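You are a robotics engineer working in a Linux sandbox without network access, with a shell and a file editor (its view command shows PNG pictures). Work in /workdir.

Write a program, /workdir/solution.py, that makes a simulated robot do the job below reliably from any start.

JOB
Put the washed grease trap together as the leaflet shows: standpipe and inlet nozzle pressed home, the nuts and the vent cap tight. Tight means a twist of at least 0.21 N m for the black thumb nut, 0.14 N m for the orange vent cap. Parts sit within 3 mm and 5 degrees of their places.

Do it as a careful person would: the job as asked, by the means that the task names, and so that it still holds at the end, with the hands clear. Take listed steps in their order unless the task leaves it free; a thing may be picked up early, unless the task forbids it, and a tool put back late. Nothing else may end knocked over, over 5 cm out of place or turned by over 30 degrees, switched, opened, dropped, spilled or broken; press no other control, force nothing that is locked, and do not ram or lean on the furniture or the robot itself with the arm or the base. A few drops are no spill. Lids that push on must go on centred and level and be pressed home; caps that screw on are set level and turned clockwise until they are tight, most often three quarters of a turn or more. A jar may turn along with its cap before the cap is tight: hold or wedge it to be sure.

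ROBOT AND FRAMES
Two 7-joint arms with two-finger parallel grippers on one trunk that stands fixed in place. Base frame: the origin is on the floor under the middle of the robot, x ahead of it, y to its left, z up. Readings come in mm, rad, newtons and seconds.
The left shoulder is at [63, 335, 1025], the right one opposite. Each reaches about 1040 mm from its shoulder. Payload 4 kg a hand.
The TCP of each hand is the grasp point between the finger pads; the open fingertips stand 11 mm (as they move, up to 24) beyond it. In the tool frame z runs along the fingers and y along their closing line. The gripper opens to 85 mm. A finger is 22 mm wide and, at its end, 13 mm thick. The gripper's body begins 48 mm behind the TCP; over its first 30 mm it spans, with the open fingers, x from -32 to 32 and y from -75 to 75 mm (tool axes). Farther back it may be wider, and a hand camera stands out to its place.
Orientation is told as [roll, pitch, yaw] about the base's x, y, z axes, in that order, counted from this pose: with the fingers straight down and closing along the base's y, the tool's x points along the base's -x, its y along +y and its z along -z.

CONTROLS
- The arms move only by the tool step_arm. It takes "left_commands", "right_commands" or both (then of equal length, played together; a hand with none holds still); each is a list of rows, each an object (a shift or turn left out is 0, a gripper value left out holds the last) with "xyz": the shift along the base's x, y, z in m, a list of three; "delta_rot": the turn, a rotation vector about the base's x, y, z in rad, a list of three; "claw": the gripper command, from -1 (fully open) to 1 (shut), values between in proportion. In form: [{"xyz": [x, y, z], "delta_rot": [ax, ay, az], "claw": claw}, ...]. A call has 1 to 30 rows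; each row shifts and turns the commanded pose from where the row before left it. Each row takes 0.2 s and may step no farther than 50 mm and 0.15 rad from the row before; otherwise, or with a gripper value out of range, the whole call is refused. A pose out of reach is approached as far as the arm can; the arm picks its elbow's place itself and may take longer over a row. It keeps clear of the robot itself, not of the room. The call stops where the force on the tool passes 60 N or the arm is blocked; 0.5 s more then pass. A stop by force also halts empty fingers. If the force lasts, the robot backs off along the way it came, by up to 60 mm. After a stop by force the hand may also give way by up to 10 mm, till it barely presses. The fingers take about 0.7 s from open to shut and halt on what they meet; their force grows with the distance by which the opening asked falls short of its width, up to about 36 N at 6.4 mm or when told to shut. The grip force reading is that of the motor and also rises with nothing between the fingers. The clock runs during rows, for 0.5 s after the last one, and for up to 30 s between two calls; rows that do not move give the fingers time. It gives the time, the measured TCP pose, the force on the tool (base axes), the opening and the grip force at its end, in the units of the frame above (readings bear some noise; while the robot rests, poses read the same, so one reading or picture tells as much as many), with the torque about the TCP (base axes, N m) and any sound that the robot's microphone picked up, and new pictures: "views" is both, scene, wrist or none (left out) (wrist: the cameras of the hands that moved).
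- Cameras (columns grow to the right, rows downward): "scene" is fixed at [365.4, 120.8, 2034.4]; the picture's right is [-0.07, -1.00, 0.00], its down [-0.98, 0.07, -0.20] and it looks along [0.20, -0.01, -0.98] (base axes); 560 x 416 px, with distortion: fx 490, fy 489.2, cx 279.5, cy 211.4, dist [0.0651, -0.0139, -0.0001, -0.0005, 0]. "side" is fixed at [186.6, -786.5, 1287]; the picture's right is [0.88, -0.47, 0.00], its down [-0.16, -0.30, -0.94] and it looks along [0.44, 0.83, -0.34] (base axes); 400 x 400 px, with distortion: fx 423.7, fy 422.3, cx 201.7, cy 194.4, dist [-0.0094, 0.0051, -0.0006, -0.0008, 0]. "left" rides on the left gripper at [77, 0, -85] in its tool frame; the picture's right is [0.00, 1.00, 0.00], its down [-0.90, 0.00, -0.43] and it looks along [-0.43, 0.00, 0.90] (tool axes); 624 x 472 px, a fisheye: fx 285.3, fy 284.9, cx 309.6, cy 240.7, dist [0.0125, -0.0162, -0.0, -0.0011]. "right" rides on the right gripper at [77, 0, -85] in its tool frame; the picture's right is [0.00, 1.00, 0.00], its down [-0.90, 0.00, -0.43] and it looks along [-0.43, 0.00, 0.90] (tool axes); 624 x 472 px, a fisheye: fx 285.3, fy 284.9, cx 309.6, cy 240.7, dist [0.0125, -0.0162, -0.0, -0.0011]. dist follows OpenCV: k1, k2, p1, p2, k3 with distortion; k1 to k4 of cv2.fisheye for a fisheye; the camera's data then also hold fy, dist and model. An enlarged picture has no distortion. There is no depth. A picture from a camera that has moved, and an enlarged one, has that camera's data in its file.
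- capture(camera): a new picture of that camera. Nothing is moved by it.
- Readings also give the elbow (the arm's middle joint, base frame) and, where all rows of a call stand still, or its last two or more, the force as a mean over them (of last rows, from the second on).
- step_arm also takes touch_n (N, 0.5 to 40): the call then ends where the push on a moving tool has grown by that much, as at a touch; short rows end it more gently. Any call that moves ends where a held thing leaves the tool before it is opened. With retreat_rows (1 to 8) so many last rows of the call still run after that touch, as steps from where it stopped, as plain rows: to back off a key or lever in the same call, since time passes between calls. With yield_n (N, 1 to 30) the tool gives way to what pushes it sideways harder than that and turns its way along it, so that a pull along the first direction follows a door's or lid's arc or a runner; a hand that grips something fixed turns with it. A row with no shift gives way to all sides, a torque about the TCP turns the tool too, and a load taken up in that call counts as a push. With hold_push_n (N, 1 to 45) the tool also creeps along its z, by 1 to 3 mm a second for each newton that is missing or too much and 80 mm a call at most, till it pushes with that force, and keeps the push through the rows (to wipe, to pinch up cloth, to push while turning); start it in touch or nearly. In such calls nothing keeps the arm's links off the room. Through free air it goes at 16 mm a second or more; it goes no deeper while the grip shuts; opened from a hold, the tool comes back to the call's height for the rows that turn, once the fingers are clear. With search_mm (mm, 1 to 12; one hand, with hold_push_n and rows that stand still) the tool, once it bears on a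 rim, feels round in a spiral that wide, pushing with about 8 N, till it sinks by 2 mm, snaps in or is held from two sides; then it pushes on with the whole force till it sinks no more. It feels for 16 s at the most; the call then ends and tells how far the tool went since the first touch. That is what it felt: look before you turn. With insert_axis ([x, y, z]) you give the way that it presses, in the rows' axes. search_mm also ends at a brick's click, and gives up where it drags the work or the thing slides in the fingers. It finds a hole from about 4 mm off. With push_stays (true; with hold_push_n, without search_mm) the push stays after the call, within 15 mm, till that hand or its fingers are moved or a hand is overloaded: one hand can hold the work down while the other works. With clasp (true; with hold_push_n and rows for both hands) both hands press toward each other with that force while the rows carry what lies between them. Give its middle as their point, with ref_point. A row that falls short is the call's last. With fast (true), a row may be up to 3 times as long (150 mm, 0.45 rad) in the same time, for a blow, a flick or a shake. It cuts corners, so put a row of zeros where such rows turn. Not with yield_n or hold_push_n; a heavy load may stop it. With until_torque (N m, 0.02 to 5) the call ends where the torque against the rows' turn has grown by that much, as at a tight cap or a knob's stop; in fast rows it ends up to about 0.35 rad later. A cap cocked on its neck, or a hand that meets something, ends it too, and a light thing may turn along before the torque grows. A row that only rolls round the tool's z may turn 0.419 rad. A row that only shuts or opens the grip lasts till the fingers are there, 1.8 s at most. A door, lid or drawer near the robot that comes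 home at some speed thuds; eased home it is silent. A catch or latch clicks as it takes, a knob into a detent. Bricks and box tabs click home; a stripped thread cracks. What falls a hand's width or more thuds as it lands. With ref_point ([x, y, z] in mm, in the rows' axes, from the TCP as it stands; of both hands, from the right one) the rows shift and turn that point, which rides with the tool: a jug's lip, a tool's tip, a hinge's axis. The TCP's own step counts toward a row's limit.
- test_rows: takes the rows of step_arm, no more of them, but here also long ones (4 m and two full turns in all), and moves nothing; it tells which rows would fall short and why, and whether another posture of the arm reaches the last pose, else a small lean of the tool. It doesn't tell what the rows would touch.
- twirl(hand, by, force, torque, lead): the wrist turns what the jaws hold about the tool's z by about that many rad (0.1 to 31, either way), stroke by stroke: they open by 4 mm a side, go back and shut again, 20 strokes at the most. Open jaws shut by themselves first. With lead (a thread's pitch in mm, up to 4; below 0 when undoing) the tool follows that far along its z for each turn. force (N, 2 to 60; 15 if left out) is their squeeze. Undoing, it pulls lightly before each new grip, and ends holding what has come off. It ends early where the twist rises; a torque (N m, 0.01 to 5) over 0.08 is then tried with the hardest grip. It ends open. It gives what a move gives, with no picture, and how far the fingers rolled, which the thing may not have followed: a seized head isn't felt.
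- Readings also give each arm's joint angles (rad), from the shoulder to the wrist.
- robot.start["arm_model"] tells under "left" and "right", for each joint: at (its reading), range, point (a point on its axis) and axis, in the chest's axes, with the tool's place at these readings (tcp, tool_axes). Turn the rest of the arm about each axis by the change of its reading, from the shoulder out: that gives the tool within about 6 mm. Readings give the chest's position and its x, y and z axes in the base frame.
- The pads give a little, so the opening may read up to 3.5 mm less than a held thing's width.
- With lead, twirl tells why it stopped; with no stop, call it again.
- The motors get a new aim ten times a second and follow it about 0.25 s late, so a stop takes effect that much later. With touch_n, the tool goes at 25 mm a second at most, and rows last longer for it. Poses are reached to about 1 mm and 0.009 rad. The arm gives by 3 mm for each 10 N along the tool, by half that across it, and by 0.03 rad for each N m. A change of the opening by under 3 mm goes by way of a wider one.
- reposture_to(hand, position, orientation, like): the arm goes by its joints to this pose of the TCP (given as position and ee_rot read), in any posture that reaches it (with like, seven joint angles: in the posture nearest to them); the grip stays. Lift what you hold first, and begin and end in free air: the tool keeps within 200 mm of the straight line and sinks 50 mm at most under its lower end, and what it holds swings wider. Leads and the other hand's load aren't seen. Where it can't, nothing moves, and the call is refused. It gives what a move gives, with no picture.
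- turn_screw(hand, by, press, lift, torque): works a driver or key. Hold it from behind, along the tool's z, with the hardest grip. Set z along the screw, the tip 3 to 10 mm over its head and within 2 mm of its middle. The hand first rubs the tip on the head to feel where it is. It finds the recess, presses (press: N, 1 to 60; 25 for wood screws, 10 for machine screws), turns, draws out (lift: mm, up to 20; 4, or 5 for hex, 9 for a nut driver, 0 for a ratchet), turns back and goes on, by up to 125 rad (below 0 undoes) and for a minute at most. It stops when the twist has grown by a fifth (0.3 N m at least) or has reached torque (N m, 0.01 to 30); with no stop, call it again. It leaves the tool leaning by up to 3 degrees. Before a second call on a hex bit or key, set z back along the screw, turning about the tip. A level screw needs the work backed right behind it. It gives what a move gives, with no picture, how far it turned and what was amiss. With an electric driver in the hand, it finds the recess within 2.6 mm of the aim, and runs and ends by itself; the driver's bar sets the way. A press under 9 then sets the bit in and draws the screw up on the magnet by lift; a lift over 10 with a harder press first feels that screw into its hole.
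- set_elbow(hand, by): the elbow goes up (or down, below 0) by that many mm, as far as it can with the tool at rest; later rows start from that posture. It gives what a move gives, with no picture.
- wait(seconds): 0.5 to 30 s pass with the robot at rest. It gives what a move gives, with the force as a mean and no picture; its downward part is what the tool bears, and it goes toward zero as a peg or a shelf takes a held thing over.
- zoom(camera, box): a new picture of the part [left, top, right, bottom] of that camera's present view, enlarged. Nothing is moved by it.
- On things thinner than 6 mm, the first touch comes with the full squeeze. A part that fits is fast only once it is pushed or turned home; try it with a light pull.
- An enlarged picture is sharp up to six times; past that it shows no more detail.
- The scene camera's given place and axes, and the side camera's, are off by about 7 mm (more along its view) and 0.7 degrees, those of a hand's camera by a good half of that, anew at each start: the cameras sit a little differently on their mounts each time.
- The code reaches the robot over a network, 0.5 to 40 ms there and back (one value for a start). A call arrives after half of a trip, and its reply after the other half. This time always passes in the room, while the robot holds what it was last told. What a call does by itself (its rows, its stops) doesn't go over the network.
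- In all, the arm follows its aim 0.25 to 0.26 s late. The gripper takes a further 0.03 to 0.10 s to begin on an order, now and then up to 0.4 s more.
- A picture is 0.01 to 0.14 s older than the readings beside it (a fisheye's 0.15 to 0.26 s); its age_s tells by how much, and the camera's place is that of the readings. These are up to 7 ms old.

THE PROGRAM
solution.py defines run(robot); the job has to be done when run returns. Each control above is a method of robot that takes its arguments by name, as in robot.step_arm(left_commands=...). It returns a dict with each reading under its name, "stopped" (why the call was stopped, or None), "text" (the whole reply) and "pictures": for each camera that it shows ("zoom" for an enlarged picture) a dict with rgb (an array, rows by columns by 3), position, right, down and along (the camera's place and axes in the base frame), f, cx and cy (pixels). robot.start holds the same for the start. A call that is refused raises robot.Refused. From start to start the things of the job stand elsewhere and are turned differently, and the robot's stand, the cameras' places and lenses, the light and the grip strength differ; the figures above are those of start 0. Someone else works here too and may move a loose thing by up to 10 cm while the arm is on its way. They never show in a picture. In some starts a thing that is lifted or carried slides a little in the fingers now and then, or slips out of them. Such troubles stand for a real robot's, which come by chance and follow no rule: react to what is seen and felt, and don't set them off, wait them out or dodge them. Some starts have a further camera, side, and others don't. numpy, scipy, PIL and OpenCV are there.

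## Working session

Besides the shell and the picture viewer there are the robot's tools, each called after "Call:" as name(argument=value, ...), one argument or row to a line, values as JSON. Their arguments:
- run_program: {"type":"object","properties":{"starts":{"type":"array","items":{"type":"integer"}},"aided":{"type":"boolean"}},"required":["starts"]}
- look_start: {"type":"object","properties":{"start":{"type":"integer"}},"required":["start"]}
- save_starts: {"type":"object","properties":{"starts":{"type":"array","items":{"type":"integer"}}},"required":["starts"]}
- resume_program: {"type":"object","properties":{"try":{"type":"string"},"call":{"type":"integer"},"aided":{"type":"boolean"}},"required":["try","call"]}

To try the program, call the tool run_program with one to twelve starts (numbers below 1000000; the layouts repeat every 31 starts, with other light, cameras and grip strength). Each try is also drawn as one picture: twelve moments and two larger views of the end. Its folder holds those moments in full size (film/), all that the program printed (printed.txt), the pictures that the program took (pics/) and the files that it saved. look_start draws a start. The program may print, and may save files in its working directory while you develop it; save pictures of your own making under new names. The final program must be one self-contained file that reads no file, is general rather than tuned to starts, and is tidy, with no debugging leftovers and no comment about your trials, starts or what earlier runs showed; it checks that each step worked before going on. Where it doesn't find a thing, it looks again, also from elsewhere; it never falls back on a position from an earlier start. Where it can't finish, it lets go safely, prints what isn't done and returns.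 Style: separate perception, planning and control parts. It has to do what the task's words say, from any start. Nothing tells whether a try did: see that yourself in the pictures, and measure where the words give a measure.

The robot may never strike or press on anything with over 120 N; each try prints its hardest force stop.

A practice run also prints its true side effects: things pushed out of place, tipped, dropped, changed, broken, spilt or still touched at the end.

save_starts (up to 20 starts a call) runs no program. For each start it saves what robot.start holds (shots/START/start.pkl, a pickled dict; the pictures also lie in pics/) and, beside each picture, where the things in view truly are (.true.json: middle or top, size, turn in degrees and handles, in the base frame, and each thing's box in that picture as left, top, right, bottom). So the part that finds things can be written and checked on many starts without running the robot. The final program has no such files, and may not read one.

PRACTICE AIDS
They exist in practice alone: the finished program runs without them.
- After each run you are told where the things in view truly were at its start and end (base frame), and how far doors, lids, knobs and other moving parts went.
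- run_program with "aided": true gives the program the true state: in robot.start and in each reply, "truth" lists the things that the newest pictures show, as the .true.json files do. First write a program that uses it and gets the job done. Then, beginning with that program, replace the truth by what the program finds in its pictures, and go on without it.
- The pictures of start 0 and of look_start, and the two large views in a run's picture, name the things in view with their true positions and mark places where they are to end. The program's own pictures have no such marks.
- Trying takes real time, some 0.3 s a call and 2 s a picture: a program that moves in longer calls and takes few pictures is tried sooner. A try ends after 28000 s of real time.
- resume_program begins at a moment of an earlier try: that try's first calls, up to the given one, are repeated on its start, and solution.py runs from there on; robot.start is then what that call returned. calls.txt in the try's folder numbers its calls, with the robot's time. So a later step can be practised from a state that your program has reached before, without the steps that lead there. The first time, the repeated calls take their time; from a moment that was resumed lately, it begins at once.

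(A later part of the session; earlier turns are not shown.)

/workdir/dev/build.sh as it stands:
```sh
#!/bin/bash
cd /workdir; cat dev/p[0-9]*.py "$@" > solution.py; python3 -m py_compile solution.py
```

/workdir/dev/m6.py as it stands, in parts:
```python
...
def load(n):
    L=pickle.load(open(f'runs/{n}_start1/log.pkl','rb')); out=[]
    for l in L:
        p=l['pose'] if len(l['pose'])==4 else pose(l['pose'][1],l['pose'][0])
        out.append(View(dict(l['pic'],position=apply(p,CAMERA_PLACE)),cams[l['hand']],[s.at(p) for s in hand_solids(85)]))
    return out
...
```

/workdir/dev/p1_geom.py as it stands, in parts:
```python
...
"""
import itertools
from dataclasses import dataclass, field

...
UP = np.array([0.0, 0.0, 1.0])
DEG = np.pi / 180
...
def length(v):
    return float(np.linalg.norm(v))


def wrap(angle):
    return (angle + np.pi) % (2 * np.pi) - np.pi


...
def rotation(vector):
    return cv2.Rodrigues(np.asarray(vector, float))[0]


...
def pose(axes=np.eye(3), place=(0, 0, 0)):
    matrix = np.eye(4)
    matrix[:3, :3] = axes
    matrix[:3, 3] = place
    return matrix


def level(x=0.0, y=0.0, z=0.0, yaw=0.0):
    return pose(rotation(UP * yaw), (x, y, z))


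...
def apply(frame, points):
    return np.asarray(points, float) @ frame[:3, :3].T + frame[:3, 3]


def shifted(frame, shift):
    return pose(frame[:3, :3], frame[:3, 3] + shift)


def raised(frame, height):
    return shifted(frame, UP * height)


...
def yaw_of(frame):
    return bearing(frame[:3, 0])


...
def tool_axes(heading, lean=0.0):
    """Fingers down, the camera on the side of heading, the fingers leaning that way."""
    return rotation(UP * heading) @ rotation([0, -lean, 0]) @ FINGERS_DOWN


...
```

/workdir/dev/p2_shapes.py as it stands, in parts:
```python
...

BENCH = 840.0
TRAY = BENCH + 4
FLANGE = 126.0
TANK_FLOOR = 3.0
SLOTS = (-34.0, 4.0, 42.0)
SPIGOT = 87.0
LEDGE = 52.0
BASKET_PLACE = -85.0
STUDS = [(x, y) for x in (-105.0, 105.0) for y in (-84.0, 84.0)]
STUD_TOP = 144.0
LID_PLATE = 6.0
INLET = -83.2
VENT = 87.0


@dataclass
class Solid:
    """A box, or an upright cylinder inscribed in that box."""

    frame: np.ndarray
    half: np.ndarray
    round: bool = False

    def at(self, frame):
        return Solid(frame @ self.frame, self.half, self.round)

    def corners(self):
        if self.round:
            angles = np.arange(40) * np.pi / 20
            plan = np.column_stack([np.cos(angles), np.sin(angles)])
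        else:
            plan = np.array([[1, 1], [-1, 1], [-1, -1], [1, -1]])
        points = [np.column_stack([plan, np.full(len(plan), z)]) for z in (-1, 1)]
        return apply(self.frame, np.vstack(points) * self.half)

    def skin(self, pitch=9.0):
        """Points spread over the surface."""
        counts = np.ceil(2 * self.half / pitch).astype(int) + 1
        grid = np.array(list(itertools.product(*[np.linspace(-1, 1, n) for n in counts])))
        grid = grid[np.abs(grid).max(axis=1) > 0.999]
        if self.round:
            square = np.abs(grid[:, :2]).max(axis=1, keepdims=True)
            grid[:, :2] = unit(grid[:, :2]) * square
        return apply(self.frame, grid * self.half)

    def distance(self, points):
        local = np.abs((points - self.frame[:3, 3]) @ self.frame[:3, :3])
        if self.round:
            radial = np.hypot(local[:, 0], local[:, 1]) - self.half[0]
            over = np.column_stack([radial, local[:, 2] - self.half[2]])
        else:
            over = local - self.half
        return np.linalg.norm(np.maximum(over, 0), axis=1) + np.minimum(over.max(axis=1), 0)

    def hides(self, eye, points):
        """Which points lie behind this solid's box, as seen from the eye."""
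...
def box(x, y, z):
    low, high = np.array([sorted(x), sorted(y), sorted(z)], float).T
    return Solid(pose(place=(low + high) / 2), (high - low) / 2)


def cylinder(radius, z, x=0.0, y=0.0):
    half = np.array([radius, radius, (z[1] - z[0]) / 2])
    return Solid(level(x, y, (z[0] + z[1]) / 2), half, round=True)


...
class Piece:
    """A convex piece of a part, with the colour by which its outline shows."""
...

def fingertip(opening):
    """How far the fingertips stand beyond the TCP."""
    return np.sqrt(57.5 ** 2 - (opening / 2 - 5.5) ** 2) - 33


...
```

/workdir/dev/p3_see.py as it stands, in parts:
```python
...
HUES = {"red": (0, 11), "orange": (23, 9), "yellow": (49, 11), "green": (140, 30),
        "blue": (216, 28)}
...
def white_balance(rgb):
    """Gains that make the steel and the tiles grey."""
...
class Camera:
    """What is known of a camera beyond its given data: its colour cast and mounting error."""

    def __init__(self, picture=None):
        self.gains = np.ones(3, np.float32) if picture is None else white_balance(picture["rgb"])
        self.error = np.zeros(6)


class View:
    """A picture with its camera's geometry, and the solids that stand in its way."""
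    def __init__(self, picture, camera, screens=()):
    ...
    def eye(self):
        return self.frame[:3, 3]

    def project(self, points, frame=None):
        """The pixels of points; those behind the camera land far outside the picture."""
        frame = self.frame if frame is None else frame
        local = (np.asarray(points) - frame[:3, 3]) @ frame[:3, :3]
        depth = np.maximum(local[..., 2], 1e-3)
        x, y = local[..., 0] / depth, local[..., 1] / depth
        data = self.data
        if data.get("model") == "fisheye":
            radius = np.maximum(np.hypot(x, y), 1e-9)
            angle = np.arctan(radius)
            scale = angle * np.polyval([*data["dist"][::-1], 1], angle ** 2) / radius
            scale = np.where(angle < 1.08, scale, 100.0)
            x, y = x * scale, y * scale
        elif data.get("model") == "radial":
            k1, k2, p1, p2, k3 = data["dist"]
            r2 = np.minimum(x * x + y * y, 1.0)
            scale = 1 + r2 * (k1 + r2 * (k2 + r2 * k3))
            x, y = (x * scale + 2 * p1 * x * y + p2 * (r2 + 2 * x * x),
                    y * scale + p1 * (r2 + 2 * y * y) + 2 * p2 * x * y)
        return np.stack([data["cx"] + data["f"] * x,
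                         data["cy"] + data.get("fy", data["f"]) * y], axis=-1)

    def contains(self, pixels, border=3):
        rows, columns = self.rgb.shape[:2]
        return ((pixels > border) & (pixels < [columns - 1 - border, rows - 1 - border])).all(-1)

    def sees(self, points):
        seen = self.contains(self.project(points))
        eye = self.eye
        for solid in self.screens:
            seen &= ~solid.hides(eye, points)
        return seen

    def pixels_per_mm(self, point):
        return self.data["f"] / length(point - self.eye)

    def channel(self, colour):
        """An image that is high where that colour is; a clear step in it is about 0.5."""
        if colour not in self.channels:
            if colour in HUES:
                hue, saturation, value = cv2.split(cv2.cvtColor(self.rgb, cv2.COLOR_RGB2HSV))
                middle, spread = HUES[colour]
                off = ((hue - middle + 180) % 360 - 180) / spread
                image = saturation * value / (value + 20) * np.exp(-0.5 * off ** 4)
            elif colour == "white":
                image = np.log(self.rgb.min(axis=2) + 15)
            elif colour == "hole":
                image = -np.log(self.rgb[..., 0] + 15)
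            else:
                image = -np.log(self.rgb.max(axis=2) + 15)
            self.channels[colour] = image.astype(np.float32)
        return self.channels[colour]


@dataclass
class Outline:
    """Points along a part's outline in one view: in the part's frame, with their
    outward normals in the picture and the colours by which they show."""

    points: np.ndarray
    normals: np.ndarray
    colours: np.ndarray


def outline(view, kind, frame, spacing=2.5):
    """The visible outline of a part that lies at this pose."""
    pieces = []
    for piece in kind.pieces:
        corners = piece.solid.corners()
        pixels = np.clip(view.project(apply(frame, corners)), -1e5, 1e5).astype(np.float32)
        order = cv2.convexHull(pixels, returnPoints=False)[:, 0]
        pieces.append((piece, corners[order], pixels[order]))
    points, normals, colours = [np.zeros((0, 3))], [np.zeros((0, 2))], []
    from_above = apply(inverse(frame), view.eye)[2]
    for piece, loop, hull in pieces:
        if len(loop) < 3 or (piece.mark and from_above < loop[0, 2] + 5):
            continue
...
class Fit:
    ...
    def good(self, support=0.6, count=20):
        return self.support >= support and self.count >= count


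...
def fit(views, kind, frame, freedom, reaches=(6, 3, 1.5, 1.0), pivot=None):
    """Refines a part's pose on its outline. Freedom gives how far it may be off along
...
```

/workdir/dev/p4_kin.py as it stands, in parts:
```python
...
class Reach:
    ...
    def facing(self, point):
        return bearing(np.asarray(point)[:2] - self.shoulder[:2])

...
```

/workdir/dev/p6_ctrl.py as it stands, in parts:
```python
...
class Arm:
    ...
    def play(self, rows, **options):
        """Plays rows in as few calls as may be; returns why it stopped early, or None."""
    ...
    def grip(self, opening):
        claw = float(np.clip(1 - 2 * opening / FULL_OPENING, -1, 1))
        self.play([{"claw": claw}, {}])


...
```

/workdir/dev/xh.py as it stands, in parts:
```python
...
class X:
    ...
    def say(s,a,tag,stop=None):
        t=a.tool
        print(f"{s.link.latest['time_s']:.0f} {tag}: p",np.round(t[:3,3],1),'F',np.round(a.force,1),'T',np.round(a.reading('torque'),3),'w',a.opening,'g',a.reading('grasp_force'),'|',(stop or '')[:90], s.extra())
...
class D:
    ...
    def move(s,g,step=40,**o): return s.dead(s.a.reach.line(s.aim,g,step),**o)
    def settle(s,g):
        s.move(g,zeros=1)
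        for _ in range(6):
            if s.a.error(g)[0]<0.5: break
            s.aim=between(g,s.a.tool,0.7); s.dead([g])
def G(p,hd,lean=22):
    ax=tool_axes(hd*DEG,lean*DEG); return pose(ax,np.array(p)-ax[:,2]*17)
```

Call:
resume_program(
  try="013_start15",
  call=335,
  aided=true,
)

```text
start 15: the program ran to its end; ended at 1018 s after 283 calls; force stops 0; side effects: none; picture: runs/017_start15/film.png
truly, at the start (base frame, mm): steel grease trap tank middle [575.0, -30.0, 912.0], turned -90.0 degrees; green baffle middle [582.0, -243.0, 901.0], turned -90.0 degrees; yellow baffle middle [582.0, -333.0, 901.0], turned -90.0 degrees; green baffle middle [582.0, -288.0, 901.0], turned -90.0 degrees; red siphon bell middle [650.0, -454.0, 870.0], turned -95.0 degrees; steel strainer basket middle [732.0, -300.0, 875.0], turned 0.0 degrees; grey trap lid middle [710.0, 315.0, 859.0], turned -90.0 degrees; white standpipe middle [714.0, -418.0, 888.0], turned 160.0 degrees; black thumb nut middle [553.0, 227.0, 852.0], turned 86.0 degrees; black thumb nut middle [472.0, 355.0, 848.0], turned -142.0 degrees; black thumb nut middle [559.0, 334.0, 852.0], turned 49.0 degrees; black thumb nut middle [571.0, 411.0, 852.0], turned -71.0 degrees; blue inlet nozzle middle [480.0, -414.0, 867.0], turned 72.0 degrees; orange vent cap middle [496.0, 521.0, 849.0], turned 43.0 degrees; blue draining tray middle [652.0, 315.0, 846.0], turned -90.0 degrees; grey draining tray middle [642.0, -345.0, 857.0], turned -90.0 degrees
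truly, at the end (base frame, mm): steel grease trap tank middle [577.0, -30.0, 912.0], turned -91.0 degrees; steel strainer basket middle [577.0, 55.0, 926.0], turned -91.0 degrees; grey trap lid middle [577.0, -28.0, 980.0], turned -91.0 degrees; black thumb nut middle [495.0, 77.0, 978.0], turned 31.0 degrees; black thumb nut middle [472.0, 355.0, 848.0], turned -142.0 degrees; black thumb nut middle [663.0, 74.0, 978.0], turned 29.0 degrees; black thumb nut middle [571.0, 411.0, 852.0], turned -71.0 degrees; blue inlet nozzle middle [480.0, -414.0, 867.0], turned 72.0 degrees; orange vent cap middle [576.0, -116.0, 982.0], turned 32.0 degrees; grease trap leaflet middle [883.0, -60.0, 973.0], turned -90.0 degrees; blue draining tray middle [652.0, 315.0, 846.0], turned -90.0 degrees; grey draining tray middle [642.0, -345.0, 857.0], turned -90.0 degrees; measuring jug middle [1060.0, 30.0, 912.0], turned -90.0 degrees
1.0 0 [840.0, 984.0]    [663.0, 74.0, 982.0] 30.0 0 [974.0, 991.0]
875 turn 12 0.028: p [ 660.5   79.5 1003.8] F [ 0.1  0.4 -0.7] T [0.01 0.04 0.03] w 30.1 g 24.3 |  
    [577.0, -30.0, 912.0] -91.0 0 [840.0, 984.0]    [663.0, 74.0, 981.0] 54.0 0 [973.0, 990.0]
904 turn 16 -0.068: p [ 660.3   79.7 1002.4] F [ 1.6 -0.5 -0.9] T [ 0.   -0.04 -0.06] w 29.7 g 23.9 |  
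    [577.0, -30.0, 912.0] -91.0 0 [840.0, 984.0]    [663.0, 74.0, 981.0] 78.0 0 [972.0, 989.0]
934 turn 20 0.039: p [ 660.5   79.2 1001.6] F [ 3.  -2.2  0.7] T [0.03 0.04 0.05] w 29.4 g 23.5 |  
    [577.0, -30.0, 912.0] -91.0 0 [840.0, 984.0]    [663.0, 74.0, 980.0] 102.0 0 [971.0, 988.0]
964 turn 24 -0.043: p [ 660.7   79.4 1000.9] F [-0.6 -1.4 -0.1] T [ 0.07 -0.1  -0.05] w 29.1 g 23.8 |  
    [577.0, -30.0, 912.0] -91.0 0 [840.0, 984.0]    [663.0, 74.0, 979.0] 128.0 0 [970.0, 987.0]
971 turn 25 -0.029: p [ 660.3   79.8 1001. ] F [-0.5  0.7  0.6] T [ 0.06 -0.01 -0.03] w 29.1 g 23.5 | stopped in row 10 (left hand): the torque grew by the amount asked; the commanded pose is  
    [577.0, -30.0, 912.0] -91.0 0 [840.0, 984.0]    [663.0, 74.0, 978.0] 42.0 0 [970.0, 987.0]
978 tq 0.12 0.09 -0.145 by -1.0: p [657.   74.3 999.3] F [0.9 0.8 0.3] T [ 0.15 -0.03 -0.14] w 29.1 g 23.0 | STOP 
  mean -0.031    [577.0, -30.0, 912.0] -91.0 0 [840.0, 984.0]    [663.0, 74.0, 978.0] 42.0 0 [970.0, 987.0]
984 tq 0.18 0.025 -0.082 by -0.5: p [ 656.3   74.3 1000. ] F [0.4 1.8 1.1] T [ 0.18  0.04 -0.07] w 29.0 g 23.6 | STOP 
  mean -0.029    [577.0, -30.0, 912.0] -91.0 0 [840.0, 984.0]    [663.0, 74.0, 978.0] 41.0 0 [970.0, 987.0]
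989 tq 0.24 0.098 -0.056 by -3.5: p [656.6  74.7 999.2] F [-0.6  1.   1.1] T [-0.07  0.09 -0.05] w 28.6 g 24.0 | STOP 
  mean -0.031    [577.0, -30.0, 912.0] -91.0 0 [840.0, 984.0]    [663.0, 74.0, 978.0] 38.0 0 [970.0, 987.0]
995 tq 0.3 -0.036 -0.157 by -6.0: p [656.3  75.  999.5] F [-0.9  1.2  0.4] T [-0.19  0.05 -0.15] w 28.7 g 24.4 | STOP 
  mean -0.072    [577.0, -30.0, 912.0] -91.0 0 [840.0, 984.0]    [663.0, 74.0, 978.0] 36.0 0 [970.0, 987.0]
1003 tq 0.36 -0.077 -0.079 by -11.1: p [655.9  75.6 998.7] F [-0.5  0.   0.5] T [ 0.12 -0.12 -0.08] w 29.3 g 23.6 | STOP 
  mean 0.063    [577.0, -30.0, 912.0] -91.0 0 [840.0, 984.0]    [663.0, 74.0, 978.0] 32.0 0 [970.0, 987.0]
1014 tq 0.45 0.023 0.33 by -49.4: p [659.2  79.  999.8] F [ 0.2 -0.2  1.4] T [-0.05  0.02  0.33] w 29.5 g 23.9 |  
  mean 0.14    [577.0, -30.0, 912.0] -91.0 0 [840.0, 984.0]    [663.0, 74.0, 978.0] 29.0 0 [970.0, 987.0]
```

```bash
cd /workdir; cat runs/017_start15/printed.txt | cut -c1-330 | head -n -16
```

```text
584 grip: p [488.7 521.2 867.8] F [-0.4  0.3  0.3] T [-0.01  0.01 -0.02] w 29.6 g 23.8 |  
596 over: p [ 569.7 -116.  1019. ] F [ 0.7  0.8 -0.8] T [ 0.02 -0.01  0.  ] w 29.6 g 23.5 |  
    [577.0, -30.0, 912.0] -91.0 0 [840.0, 984.0]    [578.0, -117.0, 1001.0] 32.0 0 [991.0, 1010.0]
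597 in: p [ 569.1 -115.6 1010.6] F [-0.1 -0.1  0.3] T [0.   0.02 0.02] w 29.6 g 23.2 | stopped in row 1 (left hand): the force on the tool changed by as much as was asked; the c 
    [577.0, -30.0, 912.0] -91.0 0 [840.0, 984.0]    [577.0, -117.0, 992.0] 32.0 0 [983.0, 1002.0]
601 search: p [ 567.6 -114.8 1004.9] F [0.6 0.2 0.6] T [-0.02  0.   -0.01] w 29.6 g 24.1 | stopped in row 5 (left hand): it sank and bears again, or is held from two sides; the comm the left tool went since the first touch: [-1.7, 0.6, -5.6]
    [577.0, -30.0, 912.0] -91.0 0 [840.0, 984.0]    [576.0, -116.0, 987.0] 33.0 0 [977.0, 996.0]
[ 574.04291917 -115.85524279  989.20365472]
604 turn 0 0.01: p [ 574.9 -108.4 1004.7] F [-0.9  3.9 -2.7] T [ 0.13 -0.15  0.  ] w 29.6 g 24.2 |  
    [577.0, -30.0, 912.0] -91.0 0 [840.0, 984.0]    [576.0, -116.0, 987.0] -39.0 0 [977.0, 996.0]
634 turn 4 0.036: p [ 575.  -108.2 1004.9] F [ 3.4  2.5 -0.1] T [0.05 0.06 0.06] w 29.4 g 24.5 |  
    [577.0, -30.0, 912.0] -91.0 0 [840.0, 984.0]    [576.0, -116.0, 985.0] -15.0 0 [975.0, 994.0]
665 turn 8 0.032: p [ 574.7 -108.1 1004.3] F [-1.2  3.6 -0.5] T [0.09 0.   0.02] w 30.2 g 24.2 |  
    [577.0, -30.0, 912.0] -91.0 0 [840.0, 984.0]    [576.0, -116.0, 983.0] 8.0 0 [974.0, 993.0]
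695 turn 12 -0.128: p [ 574.8 -108.6 1003.4] F [-0.1  1.2  0.9] T [ 0.   -0.06 -0.13] w 30.0 g 24.7 | stopped in row 10 (left hand): the torque grew by the amount asked; the commanded pose is  
    [577.0, -30.0, 912.0] -91.0 0 [840.0, 984.0]    [576.0, -116.0, 982.0] 37.0 0 [972.0, 991.0]
701 tq 0.12 0.032 -0.176 by -0.6: p [ 568.3 -113.6 1003.6] F [ 1.5  0.4 -1.2] T [-0.02 -0.01 -0.17] w 30.1 g 24.0 | STOP 
  mean -0.069    [577.0, -30.0, 912.0] -91.0 0 [840.0, 984.0]    [576.0, -116.0, 982.0] 37.0 0 [972.0, 991.0]
706 tq 0.18 -0.023 -0.192 by -1.4: p [ 568.4 -113.1 1003. ] F [0.4 0.2 1. ] T [-0.01  0.   -0.19] w 29.8 g 23.9 | STOP 
  mean -0.061    [577.0, -30.0, 912.0] -91.0 0 [840.0, 984.0]    [576.0, -116.0, 982.0] 37.0 0 [972.0, 991.0]
714 tq 0.24 -0.048 0.013 by -20.0: p [ 569.7 -111.3 1003.4] F [0.6 0.9 0.1] T [ 0.01 -0.04  0.02] w 29.5 g 23.7 | STOP 
  mean 0.007    [577.0, -30.0, 912.0] -91.0 0 [840.0, 984.0]    [576.0, -116.0, 982.0] 35.0 0 [972.0, 991.0]
725 tq 0.3 0.036 -0.068 by -27.1: p [ 570.6 -110.6 1003.3] F [ 2.4  1.5 -0.2] T [ 0.   -0.02 -0.05] w 29.8 g 23.7 | STOP 
  mean -0.005    [577.0, -30.0, 912.0] -91.0 0 [840.0, 984.0]    [576.0, -116.0, 982.0] 32.0 0 [972.0, 991.0]
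737 tq 0.36 -0.003 0.151 by -49.9: p [ 572.9 -109.1 1002.9] F [4.  1.9 0.2] T [ 0.01 -0.05  0.18] w 29.4 g 23.2 |  
  mean -0.017    [577.0, -30.0, 912.0] -91.0 0 [840.0, 984.0]    [576.0, -116.0, 982.0] 32.0 0 [972.0, 991.0]
752 tq 0.45 -0.005 0.151 by -49.8: p [ 573.2 -109.4 1003.1] F [ 2.4  3.8 -0.1] T [0.09 0.01 0.17] w 29.4 g 24.1 |  
  mean 0.015    [577.0, -30.0, 912.0] -91.0 0 [840.0, 984.0]    [576.0, -116.0, 982.0] 32.0 0 [972.0, 991.0]
769 grip: p [552.4 333.9 872.7] F [-0.1  0.8  0.1] T [0.05 0.   0.  ] w 29.1 g 24.1 |  
778 over: p [ 656.7   72.9 1018.9] F [-0.4 -1.1  0.5] T [0.02 0.   0.01] w 29.1 g 24.4 |  
    [577.0, -30.0, 912.0] -91.0 0 [840.0, 984.0]    [663.0, 74.0, 999.0] 55.0 0 [990.0, 1007.0]
779 in: p [ 656.6   73.  1004.7] F [ 0.3 -0.3  0.8] T [ 0.01 -0.05  0.04] w 29.1 g 23.9 | stopped in row 1 (left hand): the force on the tool changed by as much as was asked; the c 
    [577.0, -30.0, 912.0] -91.0 0 [840.0, 984.0]    [663.0, 74.0, 984.0] 54.0 0 [976.0, 993.0]
784 search: p [ 656.3   73.1 1004.6] F [ 1.2 -1.6 -0.5] T [ 0.05 -0.06 -0.01] w 29.1 g 23.5 | stopped in row 5 (left hand): it sank and bears again, or is held from two sides; the comm the left tool went since the first touch: [-0.2, 0.1, -0.1]
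    [577.0, -30.0, 912.0] -91.0 0 [840.0, 984.0]    [663.0, 74.0, 984.0] 53.0 0 [976.0, 993.0]
[662.93994204  73.71693957 988.96252721]
787 turn 0 -0.028: p [ 660.3   79.6 1004.7] F [-0.3  0.  -3.3] T [-0.04 -0.06 -0.03] w 29.1 g 23.8 |  
    [577.0, -30.0, 912.0] -91.0 0 [840.0, 984.0]    [663.0, 74.0, 984.0] -19.0 0 [976.0, 993.0]
816 turn 4 -0.03: p [ 660.3   79.9 1005.1] F [0.9 1.5 0.3] T [-0.02  0.05 -0.02] w 29.2 g 23.4 |  
    [577.0, -30.0, 912.0] -91.0 0 [840.0, 984.0]    [663.0, 74.0, 983.0] 7.0 0 [975.0, 992.0]
846 turn 8 0.01: p [ 660.4   80.2 1003.9] F [1.1 1.1 0.5] T [0.   0.03 0.02] w 30.0 g 23.9 |  
    [577.0, -30.0, 912.0] -91.0 0 [840.0, 984.0]    [663.0, 74.0, 982.0] 30.0 0 [974.0, 991.0]
875 turn 12 0.028: p [ 660.5   79.5 1003.8] F [ 0.1  0.4 -0.7] T [0.01 0.04 0.03] w 30.1 g 24.3 |  
    [577.0, -30.0, 912.0] -91.0 0 [840.0, 984.0]    [663.0, 74.0, 981.0] 54.0 0 [973.0, 990.0]
904 turn 16 -0.068: p [ 660.3   79.7 1002.4] F [ 1.6 -0.5 -0.9] T [ 0.   -0.04 -0.06] w 29.7 g 23.9 |  
    [577.0, -30.0, 912.0] -91.0 0 [840.0, 984.0]    [663.0, 74.0, 981.0] 78.0 0 [972.0, 989.0]
934 turn 20 0.039: p [ 660.5   79.2 1001.6] F [ 3.  -2.2  0.7] T [0.03 0.04 0.05] w 29.4 g 23.5 |  
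    [577.0, -30.0, 912.0] -91.0 0 [840.0, 984.0]    [663.0, 74.0, 980.0] 102.0 0 [971.0, 988.0]
```

```bash
cd /workdir; cat > dev/x3.py <<'E'
def run(robot):
    x=X(robot); R=x.A['right']; L=x.A['left']; d=D(L)
    d.move(raised(L.tool,40)); d.move(pose(tool_axes(0,10*DEG),(420,480,1150)))
    d=D(R)
    def see(w):
        r=robot.capture(camera='right')
        for t in r['truth']:
            if (w in t['name'] ) or 'tank' in t['name']: print('   ',t['centre'],t['yaw'],t['tilt'],t['foot_top_z'],end='')
        print()
    T=level(577,-28.5,840,-91*DEG); p=apply(T,[-83.2,0,0])
    R.grip(55)
    d.settle(G((480,-414,940),0,12)); see('nozzle'); st=d.move(G((480,-414,872),0,12),touch_n=8)
    R.grip(0); x.say(R,'grip')
    d.move(G((480,-414,1070),0,12),step=25)
    h0=R.reach.facing(p)/DEG
    d.move(G((p[0],p[1],1060),h0,12)); d.settle(G((p[0],p[1],1030),h0,12)); x.say(R,'over'); see('nozzle')
    robot.zoom(camera='right',box=[190,140,430,380])
    st=d.move(G((p[0],p[1],990),h0,12),touch_n=2); x.say(R,'in',st); see('nozzle')
    for f in (3,6,9,12,15,18):
        st=R.play([{}]*6,hold_push_n=f); x.say(R,f'push {f}',st); see('nozzle')
    d.aim=R.tool
    st=d.move(raised(d.aim,4),step=1,touch_n=6); x.say(R,'pull',st); see('nozzle')
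    R.grip(50); d.move(raised(d.aim,70)); see('nozzle')
    robot.zoom(camera='right',box=[190,140,430,380])
E
dev/build.sh dev/xh.py dev/x3.py; tail -1 runs/017_start15/calls.txt
```

```text
618 1017.9 s step_arm
```

Call:
resume_program(
  try="017_start15",
  call=618,
  aided=true,
)

```text
start 15: the program ran to its end; ended at 1055 s after 39 calls; force stops 0; side effects: none; picture: runs/018_start15/film.png
truly, at the start (base frame, mm): steel grease trap tank middle [575.0, -30.0, 912.0], turned -90.0 degrees; green baffle middle [582.0, -243.0, 901.0], turned -90.0 degrees; yellow baffle middle [582.0, -333.0, 901.0], turned -90.0 degrees; green baffle middle [582.0, -288.0, 901.0], turned -90.0 degrees; red siphon bell middle [650.0, -454.0, 870.0], turned -95.0 degrees; steel strainer basket middle [732.0, -300.0, 875.0], turned 0.0 degrees; grey trap lid middle [710.0, 315.0, 859.0], turned -90.0 degrees; white standpipe middle [714.0, -418.0, 888.0], turned 160.0 degrees; black thumb nut middle [553.0, 227.0, 852.0], turned 86.0 degrees; black thumb nut middle [472.0, 355.0, 848.0], turned -142.0 degrees; black thumb nut middle [559.0, 334.0, 852.0], turned 49.0 degrees; black thumb nut middle [571.0, 411.0, 852.0], turned -71.0 degrees; blue inlet nozzle middle [480.0, -414.0, 867.0], turned 72.0 degrees; orange vent cap middle [496.0, 521.0, 849.0], turned 43.0 degrees; blue draining tray middle [652.0, 315.0, 846.0], turned -90.0 degrees; grey draining tray middle [642.0, -345.0, 857.0], turned -90.0 degrees
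truly, at the end (base frame, mm): steel grease trap tank middle [577.0, -30.0, 912.0], turned -91.0 degrees; steel strainer basket middle [577.0, 55.0, 926.0], turned -91.0 degrees; grey trap lid middle [577.0, -28.0, 980.0], turned -91.0 degrees; black thumb nut middle [495.0, 77.0, 978.0], turned 31.0 degrees; black thumb nut middle [472.0, 355.0, 848.0], turned -142.0 degrees; black thumb nut middle [663.0, 74.0, 978.0], turned 29.0 degrees; black thumb nut middle [571.0, 411.0, 852.0], turned -71.0 degrees; blue inlet nozzle middle [579.0, 55.0, 996.0], turned 109.0 degrees; orange vent cap middle [576.0, -116.0, 982.0], turned 32.0 degrees; grease trap leaflet middle [883.0, -60.0, 973.0], turned -90.0 degrees; blue draining tray middle [652.0, 315.0, 846.0], turned -90.0 degrees
    [577.0, -30.0, 912.0] -91.0 0 [840.0, 984.0]    [480.0, -414.0, 867.0] 72.0 0 [840.0, 894.0]
1032 grip: p [ 475.9 -414.1  887.1] F [-0.4  0.2 -0.6] T [-0.02 -0.03  0.01] w 31.6 g 23.9 |  
1040 over: p [ 575.8   52.8 1046.6] F [-0.1  1.3 -0.4] T [-0.01  0.    0.01] w 31.6 g 23.7 |  
    [577.0, -30.0, 912.0] -91.0 0 [840.0, 984.0]    [579.0, 55.0, 1027.0] 109.0 1 [999.0, 1054.0]
1042 in: p [ 575.4   52.4 1026.1] F [-1.1  0.4 -0.1] T [-0.03  0.03 -0.04] w 31.6 g 23.5 | stopped in row 1 (right hand): the force on the tool changed by as much as was asked; the  
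    [577.0, -30.0, 912.0] -91.0 0 [840.0, 984.0]    [579.0, 55.0, 1006.0] 109.0 0 [979.0, 1034.0]
1043 push 3: p [ 576.    52.5 1022.3] F [-2. -2.  0.] T [-0.05  0.07  0.  ] w 31.6 g 24.0 |  
    [577.0, -30.0, 912.0] -91.0 0 [840.0, 984.0]    [579.0, 55.0, 1002.0] 109.0 0 [975.0, 1030.0]
1045 push 6: p [ 575.9   52.8 1017. ] F [-3.4 -2.7  2.7] T [-0.12  0.09  0.  ] w 31.6 g 24.0 |  
    [577.0, -30.0, 912.0] -91.0 0 [840.0, 984.0]    [579.0, 55.0, 997.0] 109.0 1 [970.0, 1025.0]
1047 push 9: p [ 575.5   52.4 1016. ] F [-7.6 -6.6  6.2] T [-0.11  0.09  0.  ] w 31.6 g 24.1 |  heard: snap
    [577.0, -30.0, 912.0] -91.0 0 [840.0, 984.0]    [579.0, 55.0, 996.0] 109.0 0 [969.0, 1024.0]
1049 push 12: p [ 575.5   52.4 1016. ] F [-9.1 -8.   8.4] T [-0.19  0.11  0.01] w 31.6 g 24.0 |  
    [577.0, -30.0, 912.0] -91.0 0 [840.0, 984.0]    [579.0, 55.0, 996.0] 109.0 0 [969.0, 1024.0]
1050 push 15: p [ 575.5   52.4 1016. ] F [-10.3  -7.6  12.6] T [-0.18  0.1  -0.07] w 31.6 g 24.2 |  
    [577.0, -30.0, 912.0] -91.0 0 [840.0, 984.0]    [579.0, 55.0, 996.0] 109.0 0 [969.0, 1024.0]
1052 push 18: p [ 575.5   52.4 1016. ] F [-11.8  -9.5  13.3] T [-0.2   0.23  0.01] w 31.6 g 24.0 |  
    [577.0, -30.0, 912.0] -91.0 0 [840.0, 984.0]    [579.0, 55.0, 996.0] 109.0 0 [969.0, 1024.0]
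1053 pull: p [ 575.4   52.4 1016. ] F [-0.5 -0.2  0. ] T [-0.03 -0.03  0.  ] w 31.6 g 23.9 | stopped in row 2 (right hand): the force on the tool changed by as much as was asked; the  
    [577.0, -30.0, 912.0] -91.0 0 [840.0, 984.0]    [579.0, 55.0, 996.0] 109.0 0 [969.0, 1024.0]
    [577.0, -30.0, 912.0] -91.0 0 [840.0, 984.0]    [579.0, 55.0, 996.0] 109.0 0 [969.0, 1024.0]
```

```bash
cd /workdir
f=$(ls runs/018_start15/pics/*zoom.json | tail -1); cat $f; echo; cat $(ls runs/018_start15/pics/*right.json | tail -1); echo; for f in $(ls runs/010_start15/pics/*zoom.json | tail -1) $(ls runs/010_start15/pics/*left.json | tail -1); do cat $f; echo; done; grep -h -o '"name": "grease trap leaflet[^}]*}' runs/01*/pics/*.true.json | head -2; grep -h -o '"name": "[a-z]* draining tray[^}]*}' shots/15/pics/*.true.json | head -3; cat runs/01*/pics/*.true.json | grep -o '"name": "[^"]*"' | sort | uniq -c
```

```text
{"position": [619.1, 86.6, 1184.5], "right": [0.5988, -0.8009, 0.0013], "down": [-0.7796, -0.5824, 0.2301], "along": [-0.1835, -0.1388, -0.9731], "f": 638.1, "cx": 310.6, "cy": 255.7, "age_s": 0.212}
{"position": [619.1, 86.7, 1184.6], "right": [0.5988, -0.8009, 0.0012], "down": [-0.7796, -0.5825, 0.2299], "along": [-0.1834, -0.1386, -0.9732], "f": 285.3, "cx": 309.6, "cy": 240.7, "fy": 284.9, "dist": [0.0125, -0.0162, -0.0, -0.0011], "model": "fisheye", "age_s": 0.192}
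{"position": [564.2, 48.6, 1088.8], "right": [-0.3408, -0.9401, -0.0041], "down": [-0.8502, 0.3063, 0.4283], "along": [-0.4013, 0.1495, -0.9037], "f": 782.2, "cx": 310.4, "cy": 182.4, "age_s": 0.197}
{"position": [564.2, 48.6, 1088.8], "right": [-0.3408, -0.9401, -0.0041], "down": [-0.8502, 0.3063, 0.4282], "along": [-0.4013, 0.1495, -0.9037], "f": 285.3, "cx": 309.6, "cy": 240.7, "fy": 284.9, "dist": [0.0125, -0.0162, -0.0, -0.0011], "model": "fisheye", "age_s": 0.211}
"name": "blue draining tray", "centre": [652.0, 315.0, 846.0], "size": [320.0, 325.0, 12.0], "yaw": -90.0, "tilt": 0, "foot_top_z": [840.0, 852.0], "box": [304, 220, 511, 380]}
"name": "grey draining tray", "centre": [642.0, -345.0, 857.0], "size": [270.0, 290.0, 34.0], "yaw": -90.0, "tilt": 0, "foot_top_z": [840.0, 874.0], "box": [18, 228, 103, 346]}
"name": "blue draining tray", "centre": [652.0, 315.0, 846.0], "size": [320.0, 325.0, 12.0], "yaw": -90.0, "tilt": 0, "foot_top_z": [840.0, 852.0], "box": [480, 220, 596, 353]}grep: runs/01*/pics/*.true.json: No such file or directory
cat: 'runs/01*/pics/*.true.json': No such file or directory
```

```bash
cd /workdir; cat shots/*/pics/*.true.json | grep -o '"name": "[^"]*"' | sort | uniq -c; cat shots/*/pics/*.true.json | grep -o '"name": "grease trap leaflet[^}]*}' | head -3; grep -o 'leaflet[^;]*' runs/018_start15/*.txt | head; cat > dev/m8.py <<'E'
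from tools import *
import json
for s in (1,4,15):
    st=pickle.load(open(f'/workdir/shots/{s}/start.pkl','rb'))
    for c,p in st['pictures'].items(): print(s,c,p['rgb'].shape,end='; ')
print()
print(st['text'][:300])
E
cd dev; python3 m8.py; python3 - <<'E'
import cv2
im=cv2.imread('/workdir/shots/1/pics/000_side.png'); im2=cv2.imread('/workdir/shots/14/pics/000_side.png'); im3=cv2.imread('/workdir/shots/10/pics/000_side.png')
cv2.imwrite('/workdir/v/a.png',cv2.resize(cv2.hconcat([im,im2,im3]),None,fx=1.4,fy=1.4,interpolation=cv2.INTER_CUBIC))
E
```

```text
    320 "name": "black thumb nut"
     24 "name": "blue draining tray"
     80 "name": "blue inlet nozzle"
    160 "name": "green baffle"
     24 "name": "grey draining tray"
     80 "name": "grey trap lid"
     80 "name": "orange vent cap"
     80 "name": "red siphon bell"
     80 "name": "steel grease trap tank"
     80 "name": "steel strainer basket"
     80 "name": "white standpipe"
     80 "name": "yellow baffle"
1 scene (416, 560, 3); 1 right (472, 624, 3); 1 left (472, 624, 3); 1 side (400, 400, 3); 4 scene (416, 560, 3); 4 right (472, 624, 3); 4 left (472, 624, 3); 4 side (400, 400, 3); 15 scene (416, 560, 3); 15 right (472, 624, 3); 15 left (472, 624, 3); 15 side (400, 400, 3); 
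time_s: 0.0
left_position: [427.7, 168.7, 1106.4]
left_ee_rot: [0.0, 0.0, 0.0]
left_ft_force: [-0.4, 0.4, -0.4]
left_torque: [0.0, 0.02, -0.01]
left_gripper_width: 84.9
left_grasp_force: 0.0
left_joint angles: [-0.18, 0.302, -0.82, 1.405, 0.218, 1.527, 2.513]
left_elbow: [178.1, 357.3, 1427.6]
right
```

View /workdir/v/a.png

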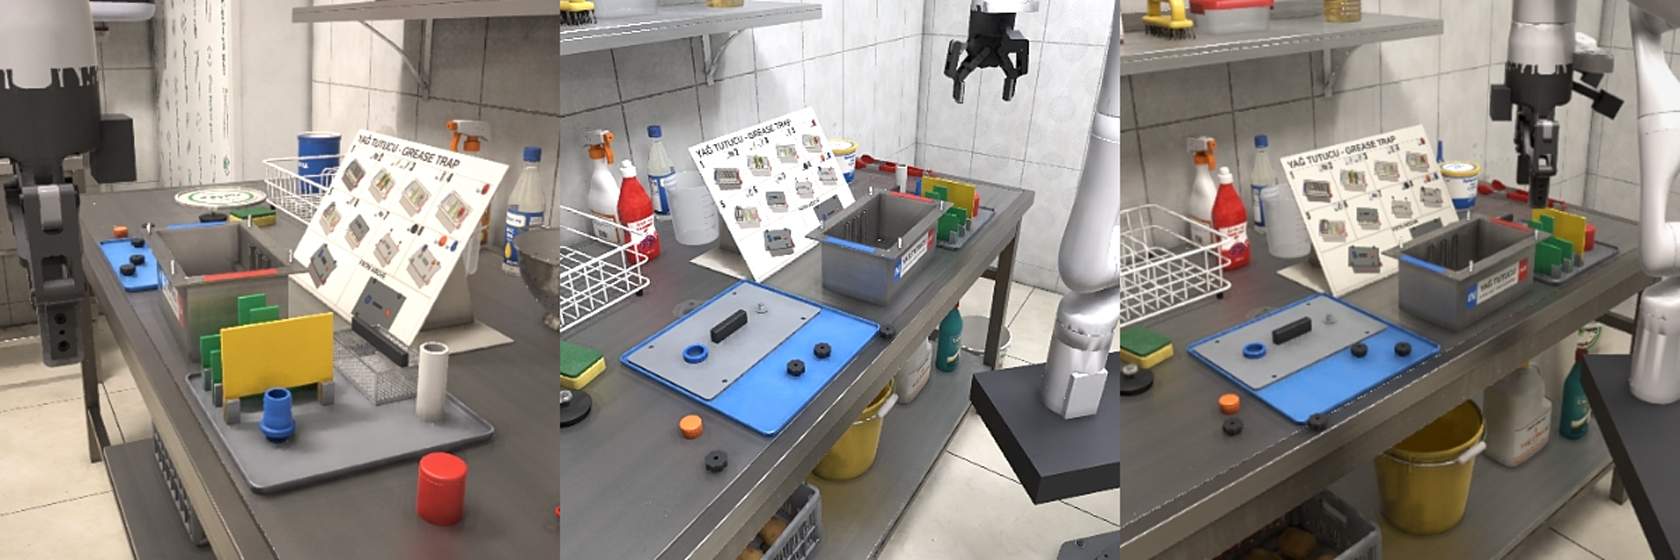

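```bash
cd /workdir; python3 - <<'E'
s=open('dev/p2_shapes.py').read()
a=s.index('BENCH = 840.0'); b=s.index('@dataclass\nclass Solid')
s=s[:a]+'''BENCH = 840.0
TANK_FLOOR = 7.0
FLANGE = 125.2
SLOTS = (-34.0, 4.0, 42.0)
SPIGOT = 87.0
STUDS = [(-105.0, -84.0), (105.0, 84.0), (-105.0, 84.0), (105.0, -84.0)]
STUD_TOP = 144.0
LID_PLATE = 6.0
INLET = -83.2
VENT = 87.0


'''+s[b:]
a=s.index('@dataclass\nclass Kind'); b=s.index('def fingertip')
s=s[:a]+'''@dataclass
class Grip:
    """How a part is gripped: its width between the pads, how far the fingertips reach
    below its top, and its yaw of the closing line (None for a round part)."""

    width: float
    bite: float
    across: float = None

    @property
    def wide(self):
        return self.width + 18

    @property
    def loose(self):
        return self.width + 11


@dataclass(eq=False)
class Kind:
    """How a kind of thing looks, the room that it takes and how it is gripped.
    Symmetry counts the yaws at which it looks the same (0 if round); the spot is a point
    that has the colour of its first piece."""

    name: str
    pieces: list
    height: float
    grip: Grip = None
    symmetry: int = 0
    bulk: list = field(default_factory=list)
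    spot: tuple = None

    def __post_init__(self):
        self.bulk = self.bulk + [piece.solid for piece in self.pieces if not piece.mark]
        if self.spot is None:
            first = self.pieces[0].solid
            self.spot = apply(first.frame, [0, 0, 0.7 * first.half[2]])

    def corners(self):
        return np.vstack([piece.solid.corners() for piece in self.pieces])

    def yaws(self, step=6 * DEG):
        return np.arange(0, 2 * np.pi / self.symmetry - 1e-6, step) if self.symmetry else [0.0]


def hole(radius, z, colour, x=0.0, y=0.0):
    return Piece(cylinder(radius, (z, z), x, y), colour, mark=True)


def rim(x, y, width, z):
    """Four walls of this width, just inside the rectangle of these half sizes."""
    return ([box((side * x, side * (x - width)), (-y, y), z) for side in (-1, 1)]
            + [box((-x, x), (side * y, side * (y - width)), z) for side in (-1, 1)])


def sticker(x, colour):
    return Piece(box(x, (-50, 50), (FLANGE, FLANGE)), colour, mark=True)


TANK = Kind("tank", [sticker((131, 148), "red"), sticker((-148, -131), "blue")], FLANGE, symmetry=1,
            bulk=rim(150, 95, 24, (0, FLANGE - 1))
            + [cylinder(3, (FLANGE, STUD_TOP), x, y) for x, y in STUDS])
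GREEN = Kind("green baffle", [Piece(box((-2, 2), (-18, 18), (60, 114.5)), "green"),
                              Piece(box((-2, 2), (-69, 69), (0, 69)), "green")],
             115, Grip(4, 26, across=0), symmetry=2)
YELLOW = Kind("yellow baffle", [Piece(box((-2, 2), (-69, 69), (30, 115)), "yellow")],
              115, Grip(4, 26, across=0), symmetry=2, bulk=[box((-2, 2), (-69, 69), (0, 30))])
PIPE = Kind("standpipe", [Piece(cylinder(16, (0, 88)), "white"), hole(12.5, 88, "any")],
            88, Grip(31.5, 27))
BELL = Kind("siphon bell", [Piece(cylinder(22, (0, 50.5)), "red")], 52, Grip(43.5, 25))
BASKET = Kind("strainer basket", [Piece(box((-4.8, 4.8), (-66, 66), (48, 62.5)), "black")],
              63, Grip(10, 16, across=0), symmetry=2, bulk=[box((-39, 39), (-67.5, 67.5), (0, 44))])
LID = Kind("lid", [Piece(box((-39.7, 39.7), (-7.5, 7.5), (LID_PLATE, 31)), "black"),
                   Piece(cylinder(20, (LID_PLATE, 16), INLET), "blue")]
           + [hole(4, LID_PLATE, "hole", x, y) for x, y in STUDS],
           31, Grip(16, 19, across=90 * DEG), symmetry=1,
           bulk=[box((-150, 150), (-95, 95), (0, LID_PLATE - 1)), cylinder(4, (0, 19), VENT)])
NUT = Kind("thumb nut", [Piece(cylinder(14.3, (4, 17)), "black"), hole(3.3, 17, "any")],
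           17, Grip(29.5, 13.5))
CAP = Kind("vent cap", [Piece(cylinder(14.9, (2, 18.3)), "orange")], 19, Grip(29.7, 15))
NOZZLE = Kind("inlet nozzle", [Piece(cylinder(15.2, (17, 52)), "blue"),
                               Piece(cylinder(13.3, (0, 13)), "blue"),
                               Piece(cylinder(20, (12, 18)), "blue"), hole(11, 54.5, "black")],
              55, Grip(31.5, 28))

TRAY = Kind("blue tray", [Piece(box((-160, 160), (-162.5, 162.5), (9, 9)), "blue", mark=True)],
            12, symmetry=2, bulk=rim(160, 162.5, 7, (0, 12)), spot=(155, 0, 9))
SHEET = box((-210, 210), (-1, 1), (0, 297)).at(pose(rotation([-26.4 * DEG, 0, 0])))
LEAFLET = Kind("leaflet", [Piece(SHEET, "white")], 266, symmetry=1,
               spot=apply(SHEET.frame, [190, 0, 130]))
RACK_POSTS = [box((-11, 11), (46 * side, 69 * side), (0, 30)) for side in (-1, 1)]


'''+s[b:]
open('dev/p2_shapes.py','w').write(s)

s=open('dev/p3_see.py').read()
s=s.replace('''    def __init__(self, picture=None):
        self.gains = np.ones(3, np.float32) if picture is None else white_balance(picture["rgb"])
        self.error = np.zeros(6)
''','''    def __init__(self, picture):
        self.picture = picture
        self.gains = white_balance(picture["rgb"])
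        self.error = np.zeros(6)
''')
s=s.replace('''    def project(self, points, frame=None):''','''    def behind(self, solids):
        """The same picture, with further solids in its way."""
        view = copy.copy(self)
        view.screens = self.screens + solids
        return view

    def project(self, points, frame=None):''')
s=s.replace('''        return self.channels[colour]

''','''        return self.channels[colour]

    def has_colour(self, points, colour):
        """Which points fall on that colour, or within a few pixels of it."""
        image = self.channel(colour)
        if colour not in HUES:
            image = image - cv2.blur(image, (71, 71))
        return lookup(cv2.dilate(image, np.ones((5, 5))), self.project(points)) > 0.17

    def steps(self, colour):
        """The height of the steps in a channel along columns and rows, blurred over 2.5 mm."""
        key = (colour, "steps")
        if key not in self.channels:
            blur = max(1.0, 2.5 * self.data["f"] / (self.eye[2] - BENCH))
            rows, columns = np.gradient(cv2.GaussianBlur(self.channel(colour), (0, 0), blur))
            self.channels[key] = 2.5 * blur * np.dstack([columns, rows])
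        return self.channels[key]


def lookup(image, pixels):
    """The image's values at the nearest pixels."""
    index = np.clip(np.rint(pixels), 0, np.array(image.shape[1::-1]) - 1).astype(int)
    return image[index[..., 1], index[..., 0]]

''',1)
s+='''def grid(frame, half_x, half_y, pitch=4.0):
    """Places on the bench in a rectangle round a frame."""
    x, y = np.meshgrid(np.arange(-half_x, half_x, pitch), np.arange(-half_y, half_y, pitch))
    flat = level(*frame[:2, 3], BENCH + 2, yaw_of(frame))
    return apply(flat, np.column_stack([x.ravel(), y.ravel(), np.zeros(x.size)]))


def outline_scores(views, kind, frame, shifts):
    """How well the outline runs along edges when the part is shifted by each of the shifts."""
    total, count = np.zeros(len(shifts)), 12
    for view in views:
        line = outline(view, kind, frame, spacing=5.0)
        pixels = view.project(apply(frame, line.points) + shifts[:, None])
        count += len(line.points)
        for colour in set(line.colours):
            mine = line.colours == colour
            fall = -(lookup(view.steps(colour), pixels[:, mine]) * line.normals[mine]).sum(axis=2)
            total += np.tanh((np.abs(fall) if colour == "any" else fall) / 0.3).sum(axis=1)
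    return total / count


def nearest_views(views, point, count=4):
    seeing = [view for view in views if view.contains(view.project(point), border=-40)]
    return sorted(seeing, key=lambda view: -view.pixels_per_mm(point))[:count]


def likely_poses(views, kind, places, yaws, count):
    """The best few poses that have the part's spot over one of the places."""
    spots = places + UP * kind.spot[2]
    seen = np.array([view.sees(spots) for view in views])
    coloured = seen & np.array([view.has_colour(spots, kind.pieces[0].colour) for view in views])
    places = places[coloured.sum(axis=0) >= np.maximum(1, 0.55 * seen.sum(axis=0))]
    tiles = np.floor(places[:, :2] / 70)
    scored = []
    for tile in np.unique(tiles, axis=0):
        group = places[(tiles == tile).all(axis=1)]
        middle = group.mean(axis=0)
        near = nearest_views(views, middle, 3)
        for yaw in yaws:
            frame = level(*middle, yaw) @ level(-kind.spot[0], -kind.spot[1])
            scores = outline_scores(near, kind, frame, group - middle)
            scored += [(scores[i], shifted(frame, group[i] - middle))
                       for i in np.argsort(-scores)[:25] if scores[i] > 0.12]
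    poses = []
    for _, frame in sorted(scored, key=lambda entry: -entry[0]):
        if len(poses) < count and not any(alike(kind, frame, other) for other in poses):
            poses.append(frame)
    return poses


def alike(kind, a, b, distance=18.0, angle=40 * DEG):
    """Whether two poses of a part are nearly the same."""
    turn = wrap(kind.symmetry * (yaw_of(a) - yaw_of(b))) / max(kind.symmetry, 1)
    return length((a - b)[:2, 3]) < distance and abs(turn) < angle


def standing(kind, sideways, height):
    """The freedom of a part that stands on something level."""
    return [sideways, sideways, height, 0, 0, sideways / 70 if kind.symmetry else 0]


def search(views, kind, places, count=1, yaws=None, height=3.0):
    """Fits of up to count things of a kind that stand on these places, the best first."""
    yaws = kind.yaws() if yaws is None else yaws
    span = np.abs(kind.corners()).max()
    reaches = (0.12 * span,) * bool(span > 80) + (7, 4, 2, 1.2)
    fits = [fit(nearest_views(views, apply(frame, kind.spot)), kind, frame,
                standing(kind, 10, height), reaches)
            for frame in likely_poses(views, kind, places, yaws, count + 4)]
    found = []
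    for one in sorted(fits, key=lambda one: -one.support * one.count / (one.count + 25)):
        if one.good(0.5) and not any(alike(kind, one.frame, other.frame, 25, np.pi)
                                     for other in found):
            found.append(one)
    return found[:count]


'''
open('dev/p3_see.py','w').write(s)
s=open('dev/p1_geom.py').read()
s=s.replace('import itertools\n','import copy\nimport functools\nimport itertools\n')
open('dev/p1_geom.py','w').write(s)
E
cat > dev/m9.py <<'E'
from tools import *
import json
for s in range(20):
    st=pickle.load(open(f'/workdir/shots/{s}/start.pkl','rb'))
    t=[t for t in json.load(open(f'/workdir/shots/{s}/pics/000_scene.true.json'))['things'] if 'tank' in t['name']][0]
    out=[]
    for c in ('scene','side'):
        p=st['pictures'][c]; t0=time.time()
        v=View(p,Camera(p))
        f=search([v],TANK,grid(level(450,0),550,950,5.0),height=0)
        out.append(f"{c} {time.time()-t0:.1f}s "+(f"{f[0].frame[:2,3]-t['centre'][:2]} {wrap(yaw_of(f[0].frame)-t['yaw']*DEG)/DEG:.1f} s{f[0].support:.2f} n{f[0].count}" if f else 'none'))
    print(s,' | '.join(out))
E
cd dev; python3 m9.py
```

```text
0 scene 7.2s [-6.14  7.85] 0.6 s0.96 n186 | side 5.9s [18.92 26.  ] -1.2 s0.61 n186
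1 scene 6.9s [-3.88  1.89] -0.0 s0.99 n186 | side 4.2s [ -7.47 -12.04] -0.1 s0.96 n186
2 scene 6.1s [-3.31 -2.13] -0.3 s0.89 n186 | side 7.1s [453.9  460.07] -51.7 s0.88 n93
3 scene 7.1s [ 179.04 -667.16] -171.8 s0.83 n93 | side 7.9s [381.73 515.34] -41.7 s0.84 n93
4 scene 6.4s [-5.05 -2.4 ] 0.8 s0.90 n186 | side 5.2s [-6.49 -8.59] 0.1 s0.91 n186
5 scene 4.7s [ 220.   -653.32] -172.1 s0.88 n93 | side 12.9s [366.44 439.84] -40.1 s0.60 n93
6 scene 6.0s [ -2.65 -13.04] 0.3 s0.73 n186 | side 4.0s [-2.64  9.92] 0.4 s0.97 n186
7 scene 8.5s [ 197.01 -667.54] -175.4 s0.92 n64 | side 3.7s [  5.41 -10.44] -0.1 s0.69 n186
8 scene 5.9s [ 9.53 10.79] -0.3 s0.88 n186 | side 4.9s [-13.3  -5. ] -0.6 s0.96 n186
9 scene 5.6s [ 235.16 -616.35] -175.3 s0.85 n93 | side 10.2s [399.31 526.05] -44.9 s0.90 n93
10 scene 7.5s [-2.19  8.8 ] -0.1 s0.88 n186 | side 15.9s [-369.29   -3.13] 117.9 s0.94 n93
11 scene 5.4s [14.95  0.24] 0.3 s0.91 n186 | side 3.2s [-2.29  6.42] 0.4 s0.92 n186
12 scene 3.5s [ 183.01 -661.26] -171.5 s0.84 n93 | side 8.3s [-305.69 -251.22] 116.2 s0.66 n112
13 scene 7.2s [-17.32  15.09] -0.6 s0.90 n186 | side 6.0s [ 0.78 -9.73] -0.3 s0.97 n186
14 scene 6.0s [ 546.8  -408.13] 160.6 s0.72 n46 | side 10.6s [-3.73  3.53] -0.4 s0.98 n186
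15 scene 4.2s [0.23 3.  ] 2.4 s0.55 n186 | side 5.8s [ 2.27 -0.54] -0.9 s0.96 n186
16 scene 6.8s [-0.68 -9.49] -0.1 s0.85 n186 | side 7.4s [392.46 496.55] -38.2 s0.74 n93
17 scene 7.3s [-7.84 -6.27] 0.7 s1.00 n186 | side 5.3s [-5.91  0.34] 0.0 s0.91 n186
18 scene 8.5s [ 5.27 -6.83] -0.6 s1.00 n186 | side 7.5s [529.76 428.15] -49.7 s0.96 n93
19 scene 4.4s [-7.65  1.66] 0.1 s0.89 n186 | side 7.2s [327.48 465.58] -34.8 s0.63 n93
```

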